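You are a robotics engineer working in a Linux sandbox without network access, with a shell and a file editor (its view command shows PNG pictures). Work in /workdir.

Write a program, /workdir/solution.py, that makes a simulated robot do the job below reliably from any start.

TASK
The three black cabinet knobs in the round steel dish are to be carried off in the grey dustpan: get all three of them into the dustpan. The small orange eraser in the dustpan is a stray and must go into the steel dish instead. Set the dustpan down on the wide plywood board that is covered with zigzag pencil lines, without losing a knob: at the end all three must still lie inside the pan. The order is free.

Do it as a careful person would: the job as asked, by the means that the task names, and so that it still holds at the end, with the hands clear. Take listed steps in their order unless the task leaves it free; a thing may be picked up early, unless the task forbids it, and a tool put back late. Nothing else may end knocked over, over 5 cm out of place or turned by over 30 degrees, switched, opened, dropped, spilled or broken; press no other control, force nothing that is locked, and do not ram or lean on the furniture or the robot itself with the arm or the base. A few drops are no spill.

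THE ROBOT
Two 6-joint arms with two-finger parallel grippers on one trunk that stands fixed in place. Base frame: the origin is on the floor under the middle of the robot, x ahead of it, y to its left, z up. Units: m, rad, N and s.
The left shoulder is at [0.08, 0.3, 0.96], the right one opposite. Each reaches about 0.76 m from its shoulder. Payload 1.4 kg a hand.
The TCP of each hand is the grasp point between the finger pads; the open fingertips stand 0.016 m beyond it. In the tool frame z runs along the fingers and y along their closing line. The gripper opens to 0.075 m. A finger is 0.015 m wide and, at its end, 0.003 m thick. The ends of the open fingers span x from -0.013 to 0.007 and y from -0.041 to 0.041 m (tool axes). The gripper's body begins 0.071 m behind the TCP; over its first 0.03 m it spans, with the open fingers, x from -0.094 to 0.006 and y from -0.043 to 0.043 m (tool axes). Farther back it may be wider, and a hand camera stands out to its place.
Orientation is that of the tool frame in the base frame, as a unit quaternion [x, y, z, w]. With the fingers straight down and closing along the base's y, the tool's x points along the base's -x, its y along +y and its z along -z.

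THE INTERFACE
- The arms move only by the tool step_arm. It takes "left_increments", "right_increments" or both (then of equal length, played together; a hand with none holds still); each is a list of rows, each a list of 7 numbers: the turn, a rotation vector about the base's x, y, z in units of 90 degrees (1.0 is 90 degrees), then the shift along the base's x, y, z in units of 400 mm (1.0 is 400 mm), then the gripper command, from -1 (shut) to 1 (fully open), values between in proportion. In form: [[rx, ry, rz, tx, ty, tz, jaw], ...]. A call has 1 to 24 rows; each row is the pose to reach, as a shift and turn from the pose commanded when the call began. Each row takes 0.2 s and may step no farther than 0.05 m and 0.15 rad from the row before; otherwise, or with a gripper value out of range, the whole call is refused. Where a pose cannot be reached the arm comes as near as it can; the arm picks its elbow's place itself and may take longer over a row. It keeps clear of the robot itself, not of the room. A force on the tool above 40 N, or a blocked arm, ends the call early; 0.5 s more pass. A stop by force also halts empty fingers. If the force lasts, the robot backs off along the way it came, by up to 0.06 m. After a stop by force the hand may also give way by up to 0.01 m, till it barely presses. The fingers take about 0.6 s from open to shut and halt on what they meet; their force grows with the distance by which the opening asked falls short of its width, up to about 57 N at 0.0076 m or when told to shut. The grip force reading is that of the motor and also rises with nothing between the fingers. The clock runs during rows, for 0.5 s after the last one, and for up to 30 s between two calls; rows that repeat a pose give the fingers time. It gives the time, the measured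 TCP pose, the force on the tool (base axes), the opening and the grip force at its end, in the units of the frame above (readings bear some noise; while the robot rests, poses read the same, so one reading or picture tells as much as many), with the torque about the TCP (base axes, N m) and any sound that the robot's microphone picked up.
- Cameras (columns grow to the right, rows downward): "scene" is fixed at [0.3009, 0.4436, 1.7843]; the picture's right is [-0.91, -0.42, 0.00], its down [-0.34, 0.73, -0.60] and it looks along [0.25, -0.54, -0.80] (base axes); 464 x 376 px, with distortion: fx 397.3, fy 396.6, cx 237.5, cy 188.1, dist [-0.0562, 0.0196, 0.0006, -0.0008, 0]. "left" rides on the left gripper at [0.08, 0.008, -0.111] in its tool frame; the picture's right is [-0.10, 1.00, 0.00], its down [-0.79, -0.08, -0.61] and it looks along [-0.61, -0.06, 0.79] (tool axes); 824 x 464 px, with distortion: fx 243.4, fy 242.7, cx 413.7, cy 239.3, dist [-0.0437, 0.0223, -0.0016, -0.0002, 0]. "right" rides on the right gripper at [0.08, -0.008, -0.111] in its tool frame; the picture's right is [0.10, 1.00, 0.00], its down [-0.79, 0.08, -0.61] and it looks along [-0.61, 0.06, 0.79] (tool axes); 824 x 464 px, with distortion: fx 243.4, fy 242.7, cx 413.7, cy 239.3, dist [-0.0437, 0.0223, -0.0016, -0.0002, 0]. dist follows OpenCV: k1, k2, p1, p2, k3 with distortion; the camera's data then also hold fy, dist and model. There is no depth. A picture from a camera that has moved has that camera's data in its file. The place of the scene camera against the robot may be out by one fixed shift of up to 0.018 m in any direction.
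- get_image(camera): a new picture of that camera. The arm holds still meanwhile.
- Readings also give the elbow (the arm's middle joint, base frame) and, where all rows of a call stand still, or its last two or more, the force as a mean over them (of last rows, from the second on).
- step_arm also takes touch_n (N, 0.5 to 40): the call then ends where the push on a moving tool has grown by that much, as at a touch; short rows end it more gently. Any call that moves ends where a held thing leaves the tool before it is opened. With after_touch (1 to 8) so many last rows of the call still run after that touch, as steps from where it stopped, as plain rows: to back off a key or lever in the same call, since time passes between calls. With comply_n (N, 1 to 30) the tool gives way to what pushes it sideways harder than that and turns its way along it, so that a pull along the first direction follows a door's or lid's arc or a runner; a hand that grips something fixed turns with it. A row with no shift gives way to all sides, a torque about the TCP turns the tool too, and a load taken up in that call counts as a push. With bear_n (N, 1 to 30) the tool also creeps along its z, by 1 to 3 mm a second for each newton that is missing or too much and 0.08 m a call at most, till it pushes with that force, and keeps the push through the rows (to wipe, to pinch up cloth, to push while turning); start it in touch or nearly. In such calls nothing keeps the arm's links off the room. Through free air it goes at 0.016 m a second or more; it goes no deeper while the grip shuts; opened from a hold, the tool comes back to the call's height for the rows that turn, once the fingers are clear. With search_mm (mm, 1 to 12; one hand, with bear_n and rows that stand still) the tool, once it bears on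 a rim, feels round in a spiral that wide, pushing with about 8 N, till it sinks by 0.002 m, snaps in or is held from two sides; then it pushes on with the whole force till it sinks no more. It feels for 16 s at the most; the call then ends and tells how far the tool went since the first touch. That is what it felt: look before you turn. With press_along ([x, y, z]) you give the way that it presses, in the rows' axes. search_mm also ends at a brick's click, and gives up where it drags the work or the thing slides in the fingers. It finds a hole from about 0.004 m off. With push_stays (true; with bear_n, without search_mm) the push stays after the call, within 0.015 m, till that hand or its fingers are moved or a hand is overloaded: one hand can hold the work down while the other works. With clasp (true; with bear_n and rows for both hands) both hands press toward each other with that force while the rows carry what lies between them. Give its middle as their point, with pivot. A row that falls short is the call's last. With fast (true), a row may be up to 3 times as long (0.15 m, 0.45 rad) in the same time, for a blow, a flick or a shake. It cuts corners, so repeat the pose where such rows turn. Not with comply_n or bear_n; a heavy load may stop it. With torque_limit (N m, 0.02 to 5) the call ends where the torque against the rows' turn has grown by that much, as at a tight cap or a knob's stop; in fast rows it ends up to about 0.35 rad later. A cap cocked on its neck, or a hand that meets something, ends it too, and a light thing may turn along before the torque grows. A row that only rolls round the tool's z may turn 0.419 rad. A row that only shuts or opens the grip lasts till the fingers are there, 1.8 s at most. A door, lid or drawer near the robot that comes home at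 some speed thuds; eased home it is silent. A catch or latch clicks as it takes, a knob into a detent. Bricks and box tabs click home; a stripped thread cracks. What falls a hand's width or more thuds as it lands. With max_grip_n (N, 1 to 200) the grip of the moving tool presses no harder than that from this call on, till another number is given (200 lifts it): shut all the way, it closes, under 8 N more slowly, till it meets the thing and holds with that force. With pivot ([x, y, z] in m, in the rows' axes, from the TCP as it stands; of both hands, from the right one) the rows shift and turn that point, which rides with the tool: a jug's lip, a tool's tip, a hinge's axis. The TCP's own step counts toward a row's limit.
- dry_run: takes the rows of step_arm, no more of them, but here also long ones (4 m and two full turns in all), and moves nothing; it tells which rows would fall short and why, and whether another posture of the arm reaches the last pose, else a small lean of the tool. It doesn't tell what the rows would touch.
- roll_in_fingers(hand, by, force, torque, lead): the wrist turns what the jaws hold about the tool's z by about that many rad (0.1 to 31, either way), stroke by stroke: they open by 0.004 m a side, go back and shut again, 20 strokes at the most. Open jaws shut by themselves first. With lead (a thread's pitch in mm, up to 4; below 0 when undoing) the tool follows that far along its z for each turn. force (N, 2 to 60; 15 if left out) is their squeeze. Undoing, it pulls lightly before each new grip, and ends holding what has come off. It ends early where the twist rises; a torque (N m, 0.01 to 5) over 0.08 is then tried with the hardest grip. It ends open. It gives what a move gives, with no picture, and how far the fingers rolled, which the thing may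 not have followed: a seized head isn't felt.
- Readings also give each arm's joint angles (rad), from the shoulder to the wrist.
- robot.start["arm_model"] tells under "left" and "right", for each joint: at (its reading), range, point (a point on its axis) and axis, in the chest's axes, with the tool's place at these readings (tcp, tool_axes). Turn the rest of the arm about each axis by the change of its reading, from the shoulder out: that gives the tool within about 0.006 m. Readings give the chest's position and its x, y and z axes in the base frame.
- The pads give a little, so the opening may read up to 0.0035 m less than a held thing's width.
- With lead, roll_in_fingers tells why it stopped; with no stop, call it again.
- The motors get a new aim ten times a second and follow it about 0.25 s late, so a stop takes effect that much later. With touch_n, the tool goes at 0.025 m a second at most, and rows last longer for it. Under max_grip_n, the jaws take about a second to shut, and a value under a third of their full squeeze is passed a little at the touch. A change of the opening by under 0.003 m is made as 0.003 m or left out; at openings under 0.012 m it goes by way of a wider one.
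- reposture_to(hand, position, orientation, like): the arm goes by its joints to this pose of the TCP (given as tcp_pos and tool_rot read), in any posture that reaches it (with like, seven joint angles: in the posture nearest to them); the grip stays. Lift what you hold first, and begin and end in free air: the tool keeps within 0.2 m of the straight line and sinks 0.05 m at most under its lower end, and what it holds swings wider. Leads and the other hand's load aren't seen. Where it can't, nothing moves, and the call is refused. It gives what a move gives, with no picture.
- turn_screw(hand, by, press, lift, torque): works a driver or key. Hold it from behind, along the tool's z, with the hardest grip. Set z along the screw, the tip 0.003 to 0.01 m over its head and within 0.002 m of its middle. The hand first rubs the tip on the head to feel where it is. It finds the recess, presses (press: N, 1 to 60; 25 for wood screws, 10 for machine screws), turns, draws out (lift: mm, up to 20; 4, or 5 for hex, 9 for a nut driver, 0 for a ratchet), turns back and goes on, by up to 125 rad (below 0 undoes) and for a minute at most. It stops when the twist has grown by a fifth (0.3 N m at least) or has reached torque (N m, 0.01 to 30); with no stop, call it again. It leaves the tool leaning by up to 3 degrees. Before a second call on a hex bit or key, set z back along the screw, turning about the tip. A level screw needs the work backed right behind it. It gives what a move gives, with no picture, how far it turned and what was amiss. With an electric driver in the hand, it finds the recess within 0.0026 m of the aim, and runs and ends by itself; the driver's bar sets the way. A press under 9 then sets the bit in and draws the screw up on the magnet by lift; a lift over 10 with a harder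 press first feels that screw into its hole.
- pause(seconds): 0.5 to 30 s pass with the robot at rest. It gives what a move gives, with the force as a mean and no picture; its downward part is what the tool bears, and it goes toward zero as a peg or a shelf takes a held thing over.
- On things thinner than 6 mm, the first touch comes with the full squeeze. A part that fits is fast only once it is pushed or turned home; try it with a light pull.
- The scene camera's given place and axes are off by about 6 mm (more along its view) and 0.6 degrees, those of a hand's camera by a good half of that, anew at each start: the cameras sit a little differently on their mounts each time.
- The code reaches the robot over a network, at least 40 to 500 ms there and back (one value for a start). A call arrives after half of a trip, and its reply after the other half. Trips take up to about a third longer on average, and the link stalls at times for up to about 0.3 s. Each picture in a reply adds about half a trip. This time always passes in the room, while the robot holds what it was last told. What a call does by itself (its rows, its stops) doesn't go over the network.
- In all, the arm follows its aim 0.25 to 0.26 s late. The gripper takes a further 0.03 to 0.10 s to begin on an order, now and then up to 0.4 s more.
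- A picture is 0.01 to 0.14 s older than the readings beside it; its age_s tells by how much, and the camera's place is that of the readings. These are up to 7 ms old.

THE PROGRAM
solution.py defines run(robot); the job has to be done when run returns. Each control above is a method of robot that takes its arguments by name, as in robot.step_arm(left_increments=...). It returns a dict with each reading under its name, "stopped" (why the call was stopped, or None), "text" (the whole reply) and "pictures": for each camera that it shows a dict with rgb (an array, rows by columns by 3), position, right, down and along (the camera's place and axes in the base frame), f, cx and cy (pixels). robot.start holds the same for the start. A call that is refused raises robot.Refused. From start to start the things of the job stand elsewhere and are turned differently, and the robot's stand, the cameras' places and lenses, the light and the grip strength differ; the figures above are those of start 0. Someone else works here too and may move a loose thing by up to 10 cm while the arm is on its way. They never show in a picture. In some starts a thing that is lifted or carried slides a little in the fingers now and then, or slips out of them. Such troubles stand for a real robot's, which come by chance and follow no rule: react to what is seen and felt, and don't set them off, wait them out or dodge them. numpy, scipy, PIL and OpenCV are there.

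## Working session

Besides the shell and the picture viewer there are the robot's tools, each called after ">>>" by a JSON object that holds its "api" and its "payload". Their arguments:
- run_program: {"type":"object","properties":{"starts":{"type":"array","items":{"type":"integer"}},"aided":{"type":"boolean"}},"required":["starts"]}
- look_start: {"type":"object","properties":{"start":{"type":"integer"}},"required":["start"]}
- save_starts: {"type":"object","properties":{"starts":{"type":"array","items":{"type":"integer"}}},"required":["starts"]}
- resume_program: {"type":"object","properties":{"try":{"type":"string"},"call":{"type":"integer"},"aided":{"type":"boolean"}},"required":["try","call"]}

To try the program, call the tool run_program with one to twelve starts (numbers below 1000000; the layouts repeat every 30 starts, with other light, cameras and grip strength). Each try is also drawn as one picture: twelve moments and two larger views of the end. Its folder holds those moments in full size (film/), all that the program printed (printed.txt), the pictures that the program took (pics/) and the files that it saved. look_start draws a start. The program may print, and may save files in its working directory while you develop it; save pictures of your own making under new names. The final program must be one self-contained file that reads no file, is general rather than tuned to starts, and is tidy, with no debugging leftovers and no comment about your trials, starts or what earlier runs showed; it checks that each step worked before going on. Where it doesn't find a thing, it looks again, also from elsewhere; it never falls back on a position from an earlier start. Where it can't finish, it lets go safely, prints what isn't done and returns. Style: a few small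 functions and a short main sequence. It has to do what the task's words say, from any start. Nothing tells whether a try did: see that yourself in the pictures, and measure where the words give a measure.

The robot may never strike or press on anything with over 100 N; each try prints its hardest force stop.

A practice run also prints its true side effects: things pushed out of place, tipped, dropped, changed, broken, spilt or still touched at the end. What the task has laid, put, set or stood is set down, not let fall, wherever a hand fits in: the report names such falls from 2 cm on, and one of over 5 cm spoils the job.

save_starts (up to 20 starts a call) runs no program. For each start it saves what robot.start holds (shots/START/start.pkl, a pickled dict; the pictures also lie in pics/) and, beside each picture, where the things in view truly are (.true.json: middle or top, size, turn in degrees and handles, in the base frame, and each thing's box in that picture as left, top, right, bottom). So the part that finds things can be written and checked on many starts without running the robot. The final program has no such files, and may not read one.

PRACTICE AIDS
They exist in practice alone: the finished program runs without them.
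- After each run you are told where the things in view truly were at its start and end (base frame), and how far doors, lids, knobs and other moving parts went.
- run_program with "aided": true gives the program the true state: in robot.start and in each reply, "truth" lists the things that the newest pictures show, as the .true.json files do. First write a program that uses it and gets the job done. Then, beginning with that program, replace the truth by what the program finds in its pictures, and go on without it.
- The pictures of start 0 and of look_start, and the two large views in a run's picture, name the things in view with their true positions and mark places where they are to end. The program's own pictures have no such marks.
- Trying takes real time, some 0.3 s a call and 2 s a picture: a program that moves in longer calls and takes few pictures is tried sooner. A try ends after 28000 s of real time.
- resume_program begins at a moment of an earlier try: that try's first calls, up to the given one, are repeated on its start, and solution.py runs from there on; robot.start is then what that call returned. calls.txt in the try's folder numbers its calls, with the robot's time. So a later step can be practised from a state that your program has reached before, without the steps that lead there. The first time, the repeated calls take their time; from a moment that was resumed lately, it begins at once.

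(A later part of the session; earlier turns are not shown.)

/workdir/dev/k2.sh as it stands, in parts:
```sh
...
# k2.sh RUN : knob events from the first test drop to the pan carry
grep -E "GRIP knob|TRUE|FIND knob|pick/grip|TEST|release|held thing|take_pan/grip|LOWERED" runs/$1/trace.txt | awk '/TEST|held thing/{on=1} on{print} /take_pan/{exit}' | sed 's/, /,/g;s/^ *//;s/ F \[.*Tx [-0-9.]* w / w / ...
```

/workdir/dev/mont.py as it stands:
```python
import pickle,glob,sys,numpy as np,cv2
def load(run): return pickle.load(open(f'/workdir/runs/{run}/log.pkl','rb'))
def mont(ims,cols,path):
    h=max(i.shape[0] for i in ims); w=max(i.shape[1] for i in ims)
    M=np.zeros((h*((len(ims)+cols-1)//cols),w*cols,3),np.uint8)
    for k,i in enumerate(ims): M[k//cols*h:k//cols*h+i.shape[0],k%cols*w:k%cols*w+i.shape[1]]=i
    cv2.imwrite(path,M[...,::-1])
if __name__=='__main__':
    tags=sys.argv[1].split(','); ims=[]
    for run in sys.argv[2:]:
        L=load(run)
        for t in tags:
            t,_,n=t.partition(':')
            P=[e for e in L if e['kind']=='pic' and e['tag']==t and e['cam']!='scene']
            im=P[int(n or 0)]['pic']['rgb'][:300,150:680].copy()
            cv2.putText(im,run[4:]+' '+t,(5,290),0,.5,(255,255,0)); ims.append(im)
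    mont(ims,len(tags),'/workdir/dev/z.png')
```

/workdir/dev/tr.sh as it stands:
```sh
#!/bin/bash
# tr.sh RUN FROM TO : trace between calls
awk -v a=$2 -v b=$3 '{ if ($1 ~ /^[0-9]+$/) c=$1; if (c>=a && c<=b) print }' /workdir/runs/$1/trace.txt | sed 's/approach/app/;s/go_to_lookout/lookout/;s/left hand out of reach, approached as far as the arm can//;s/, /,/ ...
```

```bash
cd /workdir; dev/tr.sh 027_start250 0 50 170 | grep -E "FIND|TRUE|GRIP|LOWERED|grip|LOOK" | sed 's/ F \[/ F[/;s/Tx [-0-9.]* //;s/ q4 [0-9.]*//;s/err.*\] board/ board/' | tail -24; python - <<'E'
import glob,cv2,numpy as np
R=sorted(glob.glob('/workdir/runs/027_start250/pics/*_right.png'))[-4:]
ims=[cv2.imread(p)[:280,60:680] for p in R]
cv2.imwrite('/workdir/dev/z.png',np.vstack([np.hstack(ims[:2]),np.hstack(ims[2:])]))
E
```

```text
7    LOOK [{'P': (0.84,148)}]  board? [574,-439,900] y84 t0 pan [558,-441,917] y-17 t0 2.1s
      FIND knob [473,-456] -> [474,-458,920] y60 t107 0.65;
9    LOOK [{'P': (0.85,153)}]  board? [574,-439,900] y84 t0 pan [558,-441,917] y-17 t0 1.4s
      FIND knob [473,-456] -> [475,-458,920] y60 t107 0.68;
      LOWERED [1,-1,0]
15 219s r pick/grip d [0,0,0] at [474,-462,931] [-29,29] F[-1,0,2] w 0.0244  
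18    LOOK [{'P': (0.84,145)}]  board? [574,-439,900] y84 t0 pan [559,-440,917] y-17 t0 2.0s
      TRUE knob [467,-460,993] y-29 t90
20    LOOK [{'P': (0.94,110)}]  board? [575,-439,900] y85 t0 pan [559,-440,917] y-17 t0 1.3s
      TRUE knob [552,-486,1008] y-22 t90
22    LOOK [{'P': (0.94,103)}]  board? [575,-439,900] y85 t0 pan [559,-440,917] y-17 t0 1.2s
      TRUE knob [568,-493,970] y-22 t90
      LOWERED [3,-1,-3]
      TRUE knob [579,-498,937] y-22 t89
31 231s r put/release/grip d [0,0,0] at [585,-500,928] [-20,36] F[-1,0,2] w 0.0393  
35    LOOK [{'B': (0.96,19),'P': (0.9,184)}]  board [577,-439,900] y85 t0 pan [561,-441,917] y-17 t0 1.4s
      TRUE knob [555,-426,934] y-5 t0; knob [585,-497,934] y-5 t108; knob [534,-369,935] y-33 t0; pan [592,-451,950] y163 t0
      FIND knob  -> [561,-427,921] y0 t0 0.80; [540,-370,921] y0 t0 0.80;
37    LOOK [{'B': (0.97,20),'P': (0.92,189)}]  board [578,-439,900] y85 t0 pan [561,-441,917] y-17 t0 1.5s
      FIND knob  -> [561,-428,921] y0 t0 0.80; [541,-370,920] y0 t0 0.79;
39    LOOK [{'B': (0.92,38),'P': (0.9,149)}]  board [577,-439,900] y86 t0 pan [561,-441,917] y-17 t0 1.5s
      FIND knob  -> [563,-429,921] y0 t0 0.86; [541,-372,920] y0 t0 0.79;
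41    LOOK [{'B': (0.74,39),'P': (0.91,52)},{'P': (0.91,52)}]  board? [577,-439,900] y86 t0 pan [561,-441,917] y-16 t0 2.5s
      FIND knob  -> [542,-369,920] y0 t0 0.67;
```

View /workdir/dev/z.png

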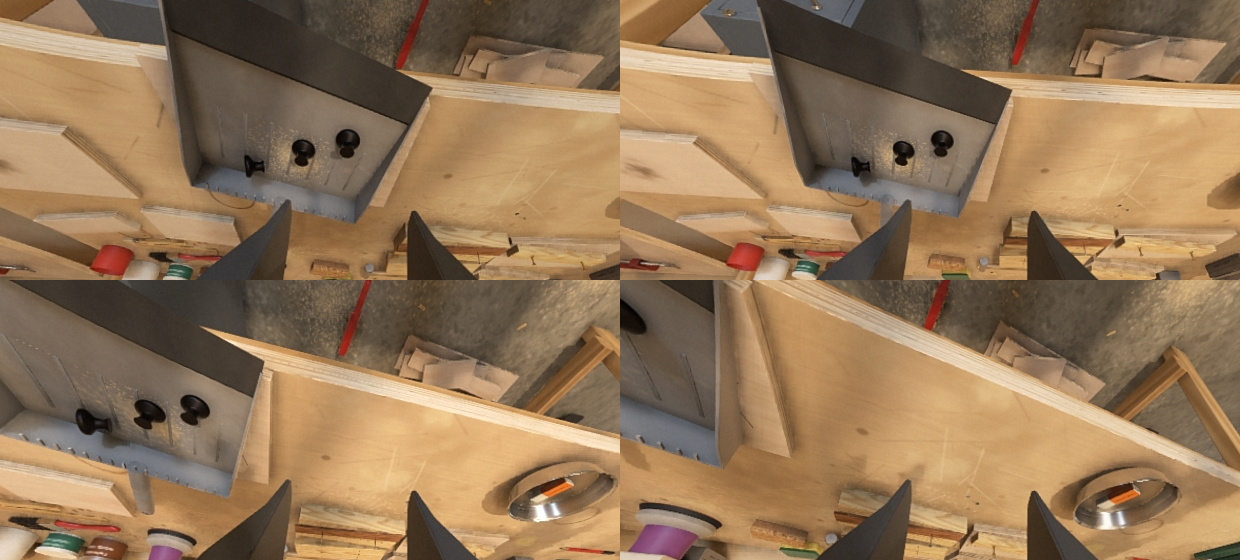

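```bash
cd /workdir && ls dev | head -100 && wc -l dev/final.py dev/final_v9.py && diff dev/final_v9.py dev/final.py; cat dev/lg.py
```

```text
a.pkl
b.pkl
ba.py
cam.py
drop.py
drophome.py
droppan.py
ends.py
ev.py
ev2.py
final.py
final_v1.py
final_v2.py
final_v3.py
final_v4.py
final_v5.py
final_v6.py
final_v7.py
final_v8.py
final_v9.py
gt.pkl
gt.py
k2.sh
key.sh
kin.py
layouts.txt
lg.py
lib0.py
lib1.py
lib2.py
lip.py
m0.png
m1.png
m2.png
m3.png
main1.py
main2.py
mont.py
o1.txt
o2.txt
p1.py
refine.py
shove.py
stray.py
sumr.py
t1.py
t10.py
t11.pkl
t11.py
t11b.py
t12.py
t13.py
t2.py
t20.py
t21.py
t22.py
t23.py
t24.py
t25.py
t26.py
t27.py
t3.py
t30.py
t31.py
t32.py
t33.py
t34.py
t35.py
t36.py
t37.py
t38.py
t4.py
t5.py
t6.py
t7.py
t8.py
t9.py
tr.sh
vis.py
wrap.py
z.png
z2.png
zoom.py
 1027 dev/final.py
 1024 dev/final_v9.py
 2051 total
507a508,510
>     def at_lip(self, part):
>         return self.rests_in(part, 'pan') and local(self['pan'], part.place)[0] < -0.062
> 
886c889
<         done = tracker.at_home(part) and not nearby(part, fallen)
---
>         done = tracker.at_home(part) and not nearby(part, fallen) and not tracker.at_lip(part)
900c903
<     A part that slips is taken up and set down on a new spot, even if it fell into its home.
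---
>     A part that has slipped into its home, or lies at the pan's lip, is taken up again and set down on a new spot.
# helpers for runs made with wrap.py
import pickle,glob,sys,json,numpy as np,cv2
sys.path.insert(0,'/workdir/dev')
from scipy.spatial.transform import Rotation as Rot
from mont import mont
NAMES={'dustpan':'pan','steel parts dish':'dish','penciled shelf panel':'board','cabinet knob':'knob','eraser':'eraser'}
def entries(run):
    L=pickle.load(open(f'/workdir/runs/{run}/log2.pkl','rb'))
    files=[f for f in sorted(glob.glob(f'/workdir/runs/{run}/pics/*.png')) if not f.split('/')[-1].startswith('000')]
    T={}
    assert len(files)==len(L),(len(files),len(L))
    for e,f in zip(L,files):
        e['file']=f; cur={}
        for t in e['truth'] or []:
            if t['name'] in NAMES and 'centre' in t: cur.setdefault(NAMES[t['name']],[]).append(t)
        T.update(cur); e['T']=dict(T); e['cur']=cur; e['run']=run
    return L
def rgb(e): return cv2.imread(e['file'])[...,::-1].copy()
def view(M,e,after=True):
    p=dict(e['pic'],rgb=rgb(e)); v=M.View(p); h=e['hand']; r=e['reply']
    tcp=np.array(r[h+'_tcp_pos']); read=Rot.from_quat(r[h+'_tool_rot'])
    for side in (1,-1): v.hide(tcp+read.apply(M.finger(r[h+'_grip_width'],side)[:,0]+e['shift']))
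    if e['load'] and e['load']!='pan': v.hide(tcp+read.apply(M.TIP+e['shift']+M.grid([-.026,.026],[-.018,.018],[-.02,.024])))
    t=M.Tracker(); t.__dict__.update(pickle.loads(e['before']))
    if after and 'after' in e: t.state=e['after'].copy(); v.aim(t.state[0])
    if len(t.state)==4: t.state=np.r_[t.state,t.state[:1]]
    return v,t
def get(run,call): return [e for e in entries(run) if e['call']==call][0]
def crop(M,v,centre,pts=(),half=60,Z=3):
    u,w=v.project(np.array([centre]))[0].round().astype(int); im=cv2.copyMakeBorder(v.picture['rgb'],300,300,300,300,0)[w+300-half:w+300+half,u+300-half:u+300+half]
    im=cv2.resize(im,None,fx=Z,fy=Z,interpolation=cv2.INTER_CUBIC)
    for P,col in pts:
        for p in v.project(P): cv2.circle(im,tuple(((p-[u-half,w-half]+.5)*Z-.5).round().astype(int).tolist()),1,col,-1)
    return im
```

```bash
cd /workdir && sed -n 1,520p dev/final.py
```

```text
"""Puts the knobs into the dustpan and the eraser into the dish, then sets the dustpan on the pencilled board.

The left arm sorts the small parts; the right arm carries the pan by its side wall. Each arm sees through its
own hand camera: fitting the outlines of pan, dish and board gives their poses and the arm's own error.
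A pose is (x, y, z, turn about x, turn about y, yaw); the place of a small part is (x, y, z, yaw, tilt).
"""
from collections import Counter, namedtuple

import cv2
import numpy as np
from scipy.spatial.distance import cdist
from scipy.spatial.transform import Rotation as Rot

BENCH = 0.9                     # height of the bench top
UP = np.array([0, 0, 1.0])
TIP = np.array([0, 0, 0.012])   # the middle between the fingertips, in the tool frame
STILL = np.zeros((2, 3))        # no spin and no shift
OPEN = 0.075
REACH = 0.492                   # from shoulder to wrist, with the elbow still bent
HOVER = 0.034                   # how far above its goal the hand waits for the last look
WEDGED = 7                      # a grip that costs more leaves the fingers no room
ROW = {'pan': 1, 'dish': 2, 'board': 3}
FLOOR = {'board': 0.018, 'dish': 0.014, 'pan': 0.0035}
HOME = {'knob': 'pan', 'eraser': 'dish'}
COUNT = {'knob': 3, 'eraser': 1}
RELAY = np.array([0.585, 0, BENCH, 0, 0, 0])    # a spot that both arms reach
WALL_GRIPS = np.array([(x, -0.12, 0.028) for x in (0.02, 0.045, 0)])    # on the pan's right wall, in its frame
LOOKOUTS = {'left': [(.44, .22, 1.09, -.14), (.47, .1, 1.06, -.3), (.46, .33, 1.07, -.3), (.4, .2, 1.13, 0)],
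            'right': [(.44, -.2, 1.09, .14), (.45, -.36, 1.09, 0), (.47, -.1, 1.06, .3), (.4, -.28, 1.13, -.15)]}
RANDOM = np.random.default_rng(0)

Part = namedtuple('Part', 'name place score')
Grip = namedtuple('Grip', 'slant offset opening width')
Load = namedtuple('Load', 'name height tilt origin')


class Unfinished(Exception):
    """A part of the job could not be done."""


# ---------------------------------------------------------------- shapes

def grid(*axes):
    return np.stack(np.meshgrid(*axes, indexing='ij'), -1).reshape(-1, len(axes))


def circle(radius, z, n):
    angles = np.arange(n) * 2 * np.pi / n
    return np.c_[radius * np.cos(angles), radius * np.sin(angles), np.full(n, z)]


def arc(radius, z):
    return circle(radius, z, 36)[np.arange(-7, 8)]


def box(x, y, z):
    return [(x, y, z), (-x, y, z), (-x, -y, z), (x, -y, z)]


def along(corners, n):
    """n points on each side of a chain of corners."""
    return np.concatenate([np.linspace(a, b, n + 2)[1:-1] for a, b in zip(corners, corners[1:])])


def rim(x, y, z, n):
    return along(box(x, y, z) + [(x, y, z)], n)


def pan_rim(x, y, n):
    half = [(-.07, y, .016), (.03, y, .047), (x, y, .047)]
    return along(half + [(x, 0, .047)] + [(a, -b, c) for a, b, c in half[::-1]], n)


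def mirrored(rows):
    return rows + [np.multiply(row, [1, -1, 1]) for row in rows]


def loop(points, facing=0):
    return [(a, b, facing * np.cross(np.subtract(b, a), UP)) for a, b in zip(points, np.roll(points, -1, 0))]


def wire(segments, gap=0.008):
    """An outline: rows of (point, direction, side from which it shows) along the segments."""
    rows = []
    for a, b, side in segments:
        run = np.subtract(b, a)
        length = np.linalg.norm(run)
        n = max(1, round(length / gap))
        rows += [[a + run * (k + 0.5) / n, run / length, side] for k in range(n)]
    return np.array(rows, float)


def finger(opening, side):
    """The outline of one finger in the tool frame."""
    y = opening / 2
    outer = [(.005, y + .003, .011), (.005, y + .006, -.006), (.005, y + .0205, -.043)]
    inner = [(.003, y, .0163), (-.006, y, .0168), (-.028, y, -.013)]
    return wire([(*np.multiply(line[k:k + 2], [1, side, 1]), ANY) for line in (outer, inner) for k in (0, 1)], 0.003)


def fingers(opening):
    return np.concatenate([finger(opening, 1), finger(opening, -1)])


ANY = (0, 0, 0)
CAMERA_CASE = grid([.1], np.linspace(-.03, .03, 9), [-.1, -.115, -.13])
OUTLINES = {
    'pan': wire(mirrored([
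        ((-.1335, 0, .001), (-.1335, .121, .001), ANY), ((-.094, 0, .0158), (-.094, .119, .0158), ANY),
        ((.083, 0, .0473), (.083, .121, .0473), ANY), ((.08, 0, .003), (.08, .119, .003), (-1, 0, 0)),
        ((-.0843, .121, .0119), (.03, .121, .0473), ANY), ((.03, .121, .0473), (.083, .121, .0473), ANY),
        ((0, .119, .003), (.08, .119, .003), (0, -1, -.15)), ((.08, .119, .003), (.08, .119, .047), (-.05, -1, 0))])),
    'dish': wire(loop(circle(.0735, .041, 48))),
    'board': wire(loop(box(.15, .1, .018)) + loop(box(.15, .1, 0), 1), 0.012),
}
# The tops of things that the fingers must keep off; walls are made thick on the side away from the fingers.
BODIES = {
    'in pan': np.concatenate([pan_rim(.08 + out, .119 + out, 30) for out in (0, .005, .01, .015)]),
    'by pan': np.concatenate([pan_rim(.083 - out, .122 - out, 30) for out in (0, .005, .01, .015, .02)]),
    'in dish': np.concatenate([circle(r, min(.042, 2 * r - .104), 90) for r in np.arange(.061, .09, .004)]),
    'by dish': np.concatenate([circle(r, .042, 90) for r in np.arange(.051, .076, .004)]),
    'knob': np.r_[circle(.015, .009, 24), circle(.009, .025, 14), circle(.003, .025, 4)],
    'tipped knob': np.r_[circle(.017, .02, 24), circle(.01, .03, 14), circle(.003, .03, 4)],
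    'eraser': grid(np.linspace(-.038, .038, 17), np.linspace(-.011, .011, 5), [.012]),
}
# A cue is (map, points, other points, step): the map is higher by about that step at the first points.
CUES = {
    'pan': [('pale', pan_rim(.065, .105, 3), pan_rim(.11, .138, 3), .3),
            ('dark', along([(-.112, -.12, .008), (-.112, .12, .008)], 8),
             along([(-.07, -.12, .003), (-.07, .12, .003)], 8), .3)],
    'dish': [('pale', arc(.069, .028), arc(.095, .041), .2), ('pale', arc(.069, .028), arc(.05, .014), .2),
             ('lined', circle(.072, .041, 24), circle(.09, .041, 24), .04)],
    'board': [('pale', rim(.138, .088, .018, 7), rim(.17, .12, .009, 7), .08),
              ('lined', grid(np.linspace(-.11, .11, 9), [-.035, .035], [.018]),
               grid(np.linspace(-.11, .11, 9), [-.082, .082], [.018]), .015)],
    'knob': [('dark', circle(.005, .0125, 8), circle(.025, .01, 8), .8)],
    'eraser': [('orange', circle(.003, .012, 8), circle(.035, .01, 8), .35)],
}
REACHES = [.02, .015, .01, .006, .004, .002, .002]      # how far an outline seeks its edges, round by round
LEAST_FIT = {'pan': .8, 'dish': .78, 'board': .72}      # the share of it that must then have found one
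YAWS = {'pan': np.arange(-.75, .8, .15), 'dish': [0], 'board': np.arange(0, np.pi, .13)}
# (yaw, tilt) of a part; a knob may stand, stand on its flange, lean or lie on its side.
POSTURES = {'knob': np.r_[[(0, 0), (0, np.pi)], grid(np.arange(12) * np.pi / 6, [1.05, 1.88])],
            'eraser': grid(np.arange(-1.55, 1.55, .1), [0])}
# A knob's head, stem and flange as ellipsoids: offset along its axis, radius, half length.
KNOB = np.array([(-.0085, .0148, .0066), (.004, .0055, .009), (.0115, .0087, .001)])
# The top edge of a container's walls, and the factors that give their foot.
WALLS = {'pan': (np.r_[pan_rim(.081, .12, 10), along([(-.094, -.13, .016), (-.094, .13, .016)], 12)], [1, 1, 0]),
         'dish': (circle(.0735, .041, 40), [.82, .82, 0])}


def rotation(pose):
    return Rot.from_rotvec([pose[3], pose[4], 0]) * Rot.from_rotvec([0, 0, pose[5]])


def at(pose, points):
    return pose[:3] + rotation(pose).apply(points)


def local(pose, points):
    return (points[..., :3] - pose[:3]) @ rotation(pose).as_matrix()


def placed(outline, pose):
    world = outline @ rotation(pose).as_matrix().T
    world[:, 0] += pose[:3]
    return world


def spread(points, places):
    """The points of a shape at each of many places."""
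    c, s = np.cos(places[:, 3:4]), np.sin(places[:, 3:4])
    x, y, z = points.T
    return np.stack([c * x - s * y, s * x + c * y, z + 0 * c], -1) + places[:, None, :3]


def towards(yaw, length=1.0):
    return length * np.array([np.cos(yaw), np.sin(yaw), 0])


def unit(vectors):
    return vectors / (np.linalg.norm(vectors, axis=-1, keepdims=True) + 1e-12)


def knob_silhouette(places, eye):
    """For a knob at each of many places, pairs of points inside and outside its silhouette, and which count."""
    yaw, tilt = places[:, 3], places[:, 4]
    axis = np.c_[np.cos(yaw) * np.sin(tilt), np.sin(yaw) * np.sin(tilt), np.cos(tilt)]
    middle = places[:, :3] + 0.0125 * UP
    across = unit(np.cross(axis, middle - eye))
    plane = np.stack([across, unit(np.cross(middle - eye, across))], 1)
    shown = (axis * plane[:, 1]).sum(1, keepdims=True)
    offset, radius, half = KNOB.T
    centres = np.stack([0 * offset * shown, offset * shown], -1)
    sizes = np.stack([radius + 0 * shown, np.sqrt(radius ** 2 + (half ** 2 - radius ** 2) * shown ** 2)], -1)
    piece = np.repeat([0, 1, 2], [18, 2, 10])
    ring = np.r_[circle(1, 0, 18), circle(1, 0, 2), circle(1, 0, 10)][:, :2]
    edge, normal = centres[:, piece] + ring * sizes[:, piece], unit(ring / sizes[:, piece])
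    inside, outside = edge - 0.0016 * normal, edge + 0.0021 * normal
    free = np.linalg.norm((outside[:, :, None] - centres[:, None]) / (sizes[:, None] + 0.0013), axis=3).min(2) > 1
    return middle[:, None] + inside @ plane, middle[:, None] + outside @ plane, free


def eraser_sleeve(places, eye):
    """The same for the eraser's orange sleeve, which sits 1 cm off its middle and gives its place."""
    return spread(rim(.016, .008, .01, 4), places), spread(rim(.029, .018, .009, 4), places), True


# For each small part: the map and step that mark it, its shape, and the least score that counts as a sighting.
MARKS = {'knob': ('black', .8, knob_silhouette, .52), 'eraser': ('orange', .35, eraser_sleeve, .63)}


# ---------------------------------------------------------------- seeing

def sample(image, uv):
    flat = uv.reshape(-1, uv.shape[-2], 2).astype(np.float32)
    chunks = [cv2.remap(image, flat[k:k + 30000], None, cv2.INTER_LINEAR, borderMode=cv2.BORDER_REPLICATE)
              for k in range(0, len(flat), 30000)]
    return np.concatenate(chunks).reshape(uv.shape[:-1] + image.shape[2:])


class View:
    """A hand camera's picture, with a camera pose that can be corrected."""

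    def __init__(self, picture):
        self.picture = picture
        self.log = np.log(cv2.GaussianBlur(picture['rgb'].astype(np.float32), (0, 0), 0.7) + 15)
        self.clear = np.zeros(self.log.shape[:2], np.float32)
        self.clear[3:290, 3:-3] = 1
        self.range = np.full_like(self.clear, 9)
        red, green, blue = np.moveaxis(self.log, 2, 0)
        grey = self.log.mean(2)
        lines = np.minimum(cv2.morphologyEx(grey, cv2.MORPH_BLACKHAT, np.ones((5, 5))), 0.15)
        self.maps = {'dark': -grey, 'black': blue - 2 * red, 'pale': cv2.GaussianBlur(blue - red, (0, 0), 1.2),
                     'lined': cv2.GaussianBlur(lines, (0, 0), 2), 'orange': np.minimum(red - green, green - blue)}
        self.aim(np.zeros(6))

    def aim(self, error):
        p = self.picture
        self.eye = p['position'] + error[:3]
        self.axes = rotation(error).as_matrix() @ np.array([p['right'], p['down'], p['along']]).T

    def project(self, points):
        p = self.picture
        c = (points - self.eye) @ self.axes
        depth = np.maximum(c[..., 2], 1e-4)
        x, y = c[..., 0] / depth, c[..., 1] / depth
        k1, k2, p1, p2, k3 = p['dist']
        r = np.minimum(x * x + y * y, 5)
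        gain = 1 + r * (k1 + r * (k2 + r * k3))
        return np.stack([p['f'] * (x * gain + 2 * p1 * x * y + p2 * (r + 2 * x * x)) + p['cx'],
                         p['fy'] * (y * gain + 2 * p2 * x * y + p1 * (r + 2 * y * y)) + p['cy']], -1)

    def hide(self, points):
        hull = cv2.convexHull(np.clip(self.project(points), -2000, 2000).astype(np.int32))
        cv2.fillConvexPoly(self.clear, hull, 0)
        cv2.polylines(self.clear, [hull], True, 0, 6)

    def distance(self, points):
        return np.linalg.norm((points - self.eye)[..., :2], axis=-1)

    def screen(self, panels):
        """Notes for each pixel how far the camera sees before an upright panel blocks it."""
        self.range[:] = 9
        for panel in sorted(panels, key=lambda panel: -self.distance(panel[0])):
            corners = self.project(panel).round().astype(np.int32)
            if abs(corners).max() < 1500:
                cv2.fillConvexPoly(self.range, corners, self.distance(panel[0]))
                cv2.polylines(self.range, [corners], True, self.distance(panel[0]), 2)

    def trace(self, outline):
        """The pixels of a placed outline, its normals there, and which of its points can be seen."""
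        points = outline[:, 0]
        uv = self.project(points)
        run = self.project(points + 1e-3 * outline[:, 1]) - uv
        normal = run[:, ::-1] * [1, -1] / (np.linalg.norm(run, axis=1, keepdims=True) + 1e-9)
        facing = ((self.eye - points) * outline[:, 2]).sum(1) >= 0
        return uv, normal, facing & (sample(self.clear, uv) > 0.9)

    def contrast(self, uv, across, ahead):
        jump = sum(sample(self.log, uv + across + k * ahead) - sample(self.log, uv - across + k * ahead)
                   for k in (-1.5, 0, 1.5)) / 3
        return jump.mean(2) ** 2 + (2.5 * (jump[..., 0] - jump[..., 2])) ** 2

    def edges(self, outline, reach):
        """For each point of a placed outline the best edge within reach, with a weight."""
        uv, normal, seen = self.trace(outline)
        span = np.maximum(2, reach * self.picture['f'] / np.linalg.norm(outline[:, 0] - self.eye, axis=1))
        steps = np.linspace(-1, 1, 2 * int(np.median(span) * 2) + 1)
        across, ahead = normal[:, None], normal[:, None, ::-1] * [1, -1]
        tried = uv[:, None] + (span[:, None] * steps)[..., None] * across
        sharp, rough = self.contrast(tried, across, ahead), self.contrast(tried, ahead, across)
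        weight = np.maximum(sharp - rough, 0) / (sharp + 0.05 ** 2) * (sample(self.clear, tried) > 0.9)
        best = np.arange(len(uv)), (sharp ** 0.15 * weight * (1 - 0.4 * steps ** 2)).argmax(1)
        return tried[best], normal, seen * weight[best], seen, span

    def votes(self, kind, step, these, those, valid=True, unseen=0.0):
        """For rows of point pairs, how far a map is higher by the step at the first points, up to 1."""
        layers = np.dstack([self.maps[kind], self.clear, self.range])
        high, low = (sample(layers, self.project(points)) for points in (these, those))
        _, clear, reach = np.moveaxis(np.minimum(high, low), 2, 0)
        seen = valid & (clear > 0.9) & (reach > self.distance(these) - 0.004)
        return np.where(seen, np.clip((high - low)[..., 0] / step, -0.3, 1), unseen).mean(1)

    def likeness(self, name, places):
        """How well a thing at each of many places agrees with its cues."""
        return np.mean([self.votes(kind, step, spread(these, places), spread(those, places))
                        for kind, these, those, step in CUES[name]], 0)


def fit(view, outlines, prior, cov, reaches, guess):
    """Adjusts the camera's error (row 0) and the poses (further rows) until the outlines lie on edges.

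    Returns the new rows, their covariance and, for each outline, the share of it that found an edge.
    """
    state, stiffness = guess.copy(), np.linalg.inv(cov)
    for reach in reaches:
        view.aim(state[0])
        found = {k: view.edges(placed(outline, state[k]), reach) for k, outline in outlines.items()}
        for _ in range(3):
            view.aim(state[0])
            info, pull, quality = stiffness.copy(), stiffness @ (prior - state).ravel(), {}
            for k, (edge, normal, weight, seen, span) in found.items():
                points = at(state[k], outlines[k][:, 0])
                uv = view.project(points)
                miss = ((edge - uv) * normal).sum(1)
                slope = ((view.project(points + 1e-4 * np.eye(3)[:, None]) - uv) * normal).sum(2).T / 1e-4
                rows = np.zeros((len(uv), *state.shape))
                rows[:, 0] = -np.c_[slope, np.cross(points - view.eye, slope)]
                rows[:, k] = np.c_[slope, np.cross(points - state[k, :3], slope)]
                rows = rows.reshape(len(uv), -1)
                trust = weight / (1 + (2.5 * miss / span) ** 2) ** 2 / 4
                info += rows.T @ (rows * trust[:, None])
                pull += rows.T @ (trust * miss)
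                quality[k] = (weight * (abs(miss) < 0.7 * span)).sum() / max(1, seen.sum())
            state += np.linalg.solve(info, pull).reshape(state.shape)
    view.aim(state[0])
    return state, np.linalg.inv(info), quality


def peaks(places, scores, count, turn=0.0):
    """The indices of the best places that lie well apart."""
    best, scores = [], scores.copy()
    for _ in range(count):
        best.append(scores.argmax())
        gap = (places - places[best[-1]])[:, :4] * [1, 1, 0, turn]
        scores[np.linalg.norm(gap, axis=1) < 0.024] = -9
    return best


class Tracker:
    """A Kalman filter over one hand camera's error, the poses of pan, dish and board, and the error's mean."""

    def __init__(self):
        self.state = np.zeros((5, 6))
        self.cov = np.diag(np.tile([.005, .005, .005, .05, .05, .05], 5) ** 2)
        self.known, self.seen, self.lost = set(), set(), set()
        self.last = np.full(6, 9.0)
        self.pan_lifted = self.pan_held = False

    def __getitem__(self, name):
        return self.state[ROW[name]]

    def loosened(self, name, pose, shift):
        """State and covariance with one thing started afresh near a pose."""
        state, cov, rows = self.state.copy(), self.cov.copy(), slice(6 * ROW[name], 6 * ROW[name] + 6)
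        height, tilt = (.012, .04) if name == 'pan' and self.pan_lifted else (1e-4, 1e-4)
        state[ROW[name]], cov[rows], cov[:, rows] = pose, 0, 0
        cov[rows, rows] = np.diag(np.square([shift, shift, height, tilt, tilt, 6 * shift]))
        return state, cov

    def unsettle(self, shift):
        """Allows for pan, dish and board having been pushed by about this much."""
        self.cov = self.cov + np.diag(np.r_[[0] * 6, [shift, shift, 0, 0, 0, 5 * shift] * 3, [0] * 6] ** 2)

    def in_sight(self, view, name, pose):
        """The points of a thing's outline that the picture should show."""
        outline = placed(OUTLINES[name], pose)
        seen = view.trace(outline)[2]
        if name == 'board' and 'pan' in self.known:
            rays = view.eye + np.linspace(0.1, 1, 19)[:, None, None] * (outline[:, 0] - view.eye)
            seen &= ~(abs(local(self['pan'], rays) - [-.025, 0, .022]) < [.112, .126, .028]).all(2).any(0)
        return OUTLINES[name][seen]

    def drift(self, view):
        """The farther the hand has moved, the more the camera's error falls back to scatter about its mean."""
        now = np.r_[view.picture['position'], 0.6 * view.picture['along']]
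        kept, self.last = 0.98 * np.exp(-np.linalg.norm(now - self.last) / 0.3), now
        change = np.eye(30)
        change[:6, :6], change[:6, 24:] = kept * np.eye(6), (1 - kept) * np.eye(6)
        scatter = np.sqrt(1 - kept ** 2) * np.array([.004, .004, .004, .02, .02, .02])
        self.state = (change @ self.state.ravel()).reshape(5, 6)
        self.cov = change @ self.cov @ change.T + np.diag(np.r_[scatter, [0] * 24] ** 2)
        self.unsettle(0.001)
        view.aim(self.state[0])

    def best_fit(self, view, outlines):
        """Fits from one random guess after another, until the best result is a good one."""
        best, top = None, -1
        for k, guess in enumerate(RANDOM.multivariate_normal(self.state.ravel(), self.cov, 60).reshape(-1, 5, 6)):
            result = fit(view, outlines, self.state, self.cov, REACHES[2 * (k % 2):], guess if k > 1 else self.state)
            score = sum(quality * len(outlines[row]) for row, quality in result[2].items())
            best, top = (result, score) if score > top else (best, top)
            if k >= 9 and min(best[2].values()) > 0.85:
                break
        return best

    def follow(self, view):
        """Takes in a new picture; things in sight are then `seen` where they were, `lost` or in doubt."""
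        self.drift(view)
        names = sorted(self.known - ({'pan'} if self.pan_held else set()))
        outlines = {name: self.in_sight(view, name, self[name]) for name in names}
        self.seen, self.lost = {name for name in names if len(outlines[name]) >= 14}, set()
        while self.seen:
            state, cov, quality = self.best_fit(view, {ROW[name]: outlines[name] for name in sorted(self.seen)})
            worst = min(sorted(self.seen), key=lambda name: quality[ROW[name]])
            if quality[ROW[worst]] > 0.77:
                self.state, self.cov = state, cov
                break
            self.seen.remove(worst)
            if quality[ROW[worst]] < 0.66:
                self.lost.add(worst)
        view.aim(self.state[0])

    def candidates(self, view, name):
        """Rough (camera error, pose) pairs for a thing from all over the bench."""
        places = grid(np.arange(.42, .84, .012), view.eye[1] + np.arange(-.42, .42, .012), [BENCH], YAWS[name])
        if name == 'pan':
            places[:, 2] += FLOOR['board'] * self.holds('board', places)
        tilts = [0] if self.known else [-.07, 0, .07]
        for error in self.state[0] + grid([0], [0], [0], tilts, tilts, [0]):
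            view.aim(error)
            for k in peaks(places, view.likeness(name, places), 8 if self.known else 2, 0.1):
                for jitter in range(3 if name == 'board' else 1):
                    x, y, z, yaw = places[k] + RANDOM.normal(0, [.006, .006, 0, .05]) * jitter
                    yield error, np.array([x, y, z, 0, 0, yaw])

    def search(self, view, name):
        """Looks for a thing anew and takes the best fit if it is a good one."""
        best, top, row = None, 1.15, ROW[name]
        for error, pose in self.candidates(view, name):
            state, cov = self.loosened(name, pose, 0.05)
            view.aim(error)
            outline = self.in_sight(view, name, pose)
            share = len(outline) / len(OUTLINES[name])
            if share < 0.25:
                continue
            state, cov, quality = fit(view, {row: outline}, state, cov, REACHES, np.r_[[error], state[1:]])
            merit = quality[row] + view.likeness(name, state[None, row, [0, 1, 2, 5]])[0] / 2 + share / 5
            if quality[row] > LEAST_FIT[name] and merit > top:
                best, top = (state, cov), merit
        if best:
            self.state, self.cov = best
            self.known.add(name)
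            self.seen.add(name)
        view.aim(self.state[0])

    def holds(self, name, points):
        """Whether points lie over the floor of pan or dish, or over the board."""
        x, y, _ = local(self[name], points).T
        inside = {'pan': (abs(x + .005) < .085) & (abs(y) < .119), 'dish': np.hypot(x, y) < .06,
                  'board': (abs(x) < .15) & (abs(y) < .1)}
        return inside[name] & (name in self.known)

    def ground(self, places):
        height = np.full(len(places), BENCH)
        for name, floor in FLOOR.items():
            over = self.holds(name, places)
            height[over] = at(self[name], local(self[name], places[over]) * [1, 1, 0] + floor * UP)[:, 2]
        return height

    def walls(self):
        """The walls of pan and dish as narrow panels."""
        for name in self.known & set(WALLS):
            top, foot = (at(self[name], WALLS[name][0] * factor) for factor in (1, WALLS[name][1]))
            yield from np.stack([top, np.roll(top, 1, 0), np.roll(foot, 1, 0), foot], 1)

    def places(self, view, name, centre, reach):
        """Places about a centre, clear of walls, where a spot of a part's colour shows; each in every posture."""
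        spots = grid(*(centre[k] + np.arange(-reach[k], reach[k], 0.002) for k in (0, 1)), [BENCH], [0])
        spots[:, 2] = self.ground(spots)
        spots = spots[np.argsort(-view.likeness(name, spots))[:max(300, len(spots) // 50)], :3]
        spots = spots[cdist(spots[:, :2], np.array([*self.walls()])[:, 3, :2]).min(1) > 0.0115]
        return np.c_[np.repeat(spots, len(POSTURES[name]), 0), np.tile(POSTURES[name], (len(spots), 1))]

    def parts(self, view, name, centre, reach):
        """The knobs, or the eraser, that the picture shows; each one found hides what lies behind it."""
        kind, step, shape, least = MARKS[name]
        view.screen(self.walls())
        places, found = self.places(view, name, centre, reach), []
        pairs = shape(places, view.eye)
        while len(places) and len(found) < COUNT[name]:
            scores = view.votes(kind, step, *pairs, unseen=0.45) - 0.08 * (places[:, 4] > 0)
            k = scores.argmax()
            if scores[k] < least:
                break
            near = (abs(places - places[k]) < [.008, .008, .002, .6, .1]).all(1)
            found.append(Part(name, np.average(places, 0, near * (scores - scores[k] + 0.08).clip(0)), scores[k]))
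            view.hide(pairs[0][k])
        return found

    def rests_in(self, part, *names):
        return any(self.holds(name, part.place) for name in names)

    def at_home(self, part):
        return self.rests_in(part, HOME[part.name])

    def at_lip(self, part):
        return self.rests_in(part, 'pan') and local(self['pan'], part.place)[0] < -0.062

    def refind(self, view, part):
        """A part's exact place, or None if it is no longer about where it was."""
        slack = 0.014 if self.seen else 0.03
        found = self.parts(view, part.name, part.place, (slack + 0.006, slack + 0.006))
        return next((new for new in found if np.hypot(*(new.place - part.place)[:2]) < slack), None)


# ---------------------------------------------------------------- moving

def turned(yaw, tilt):
```

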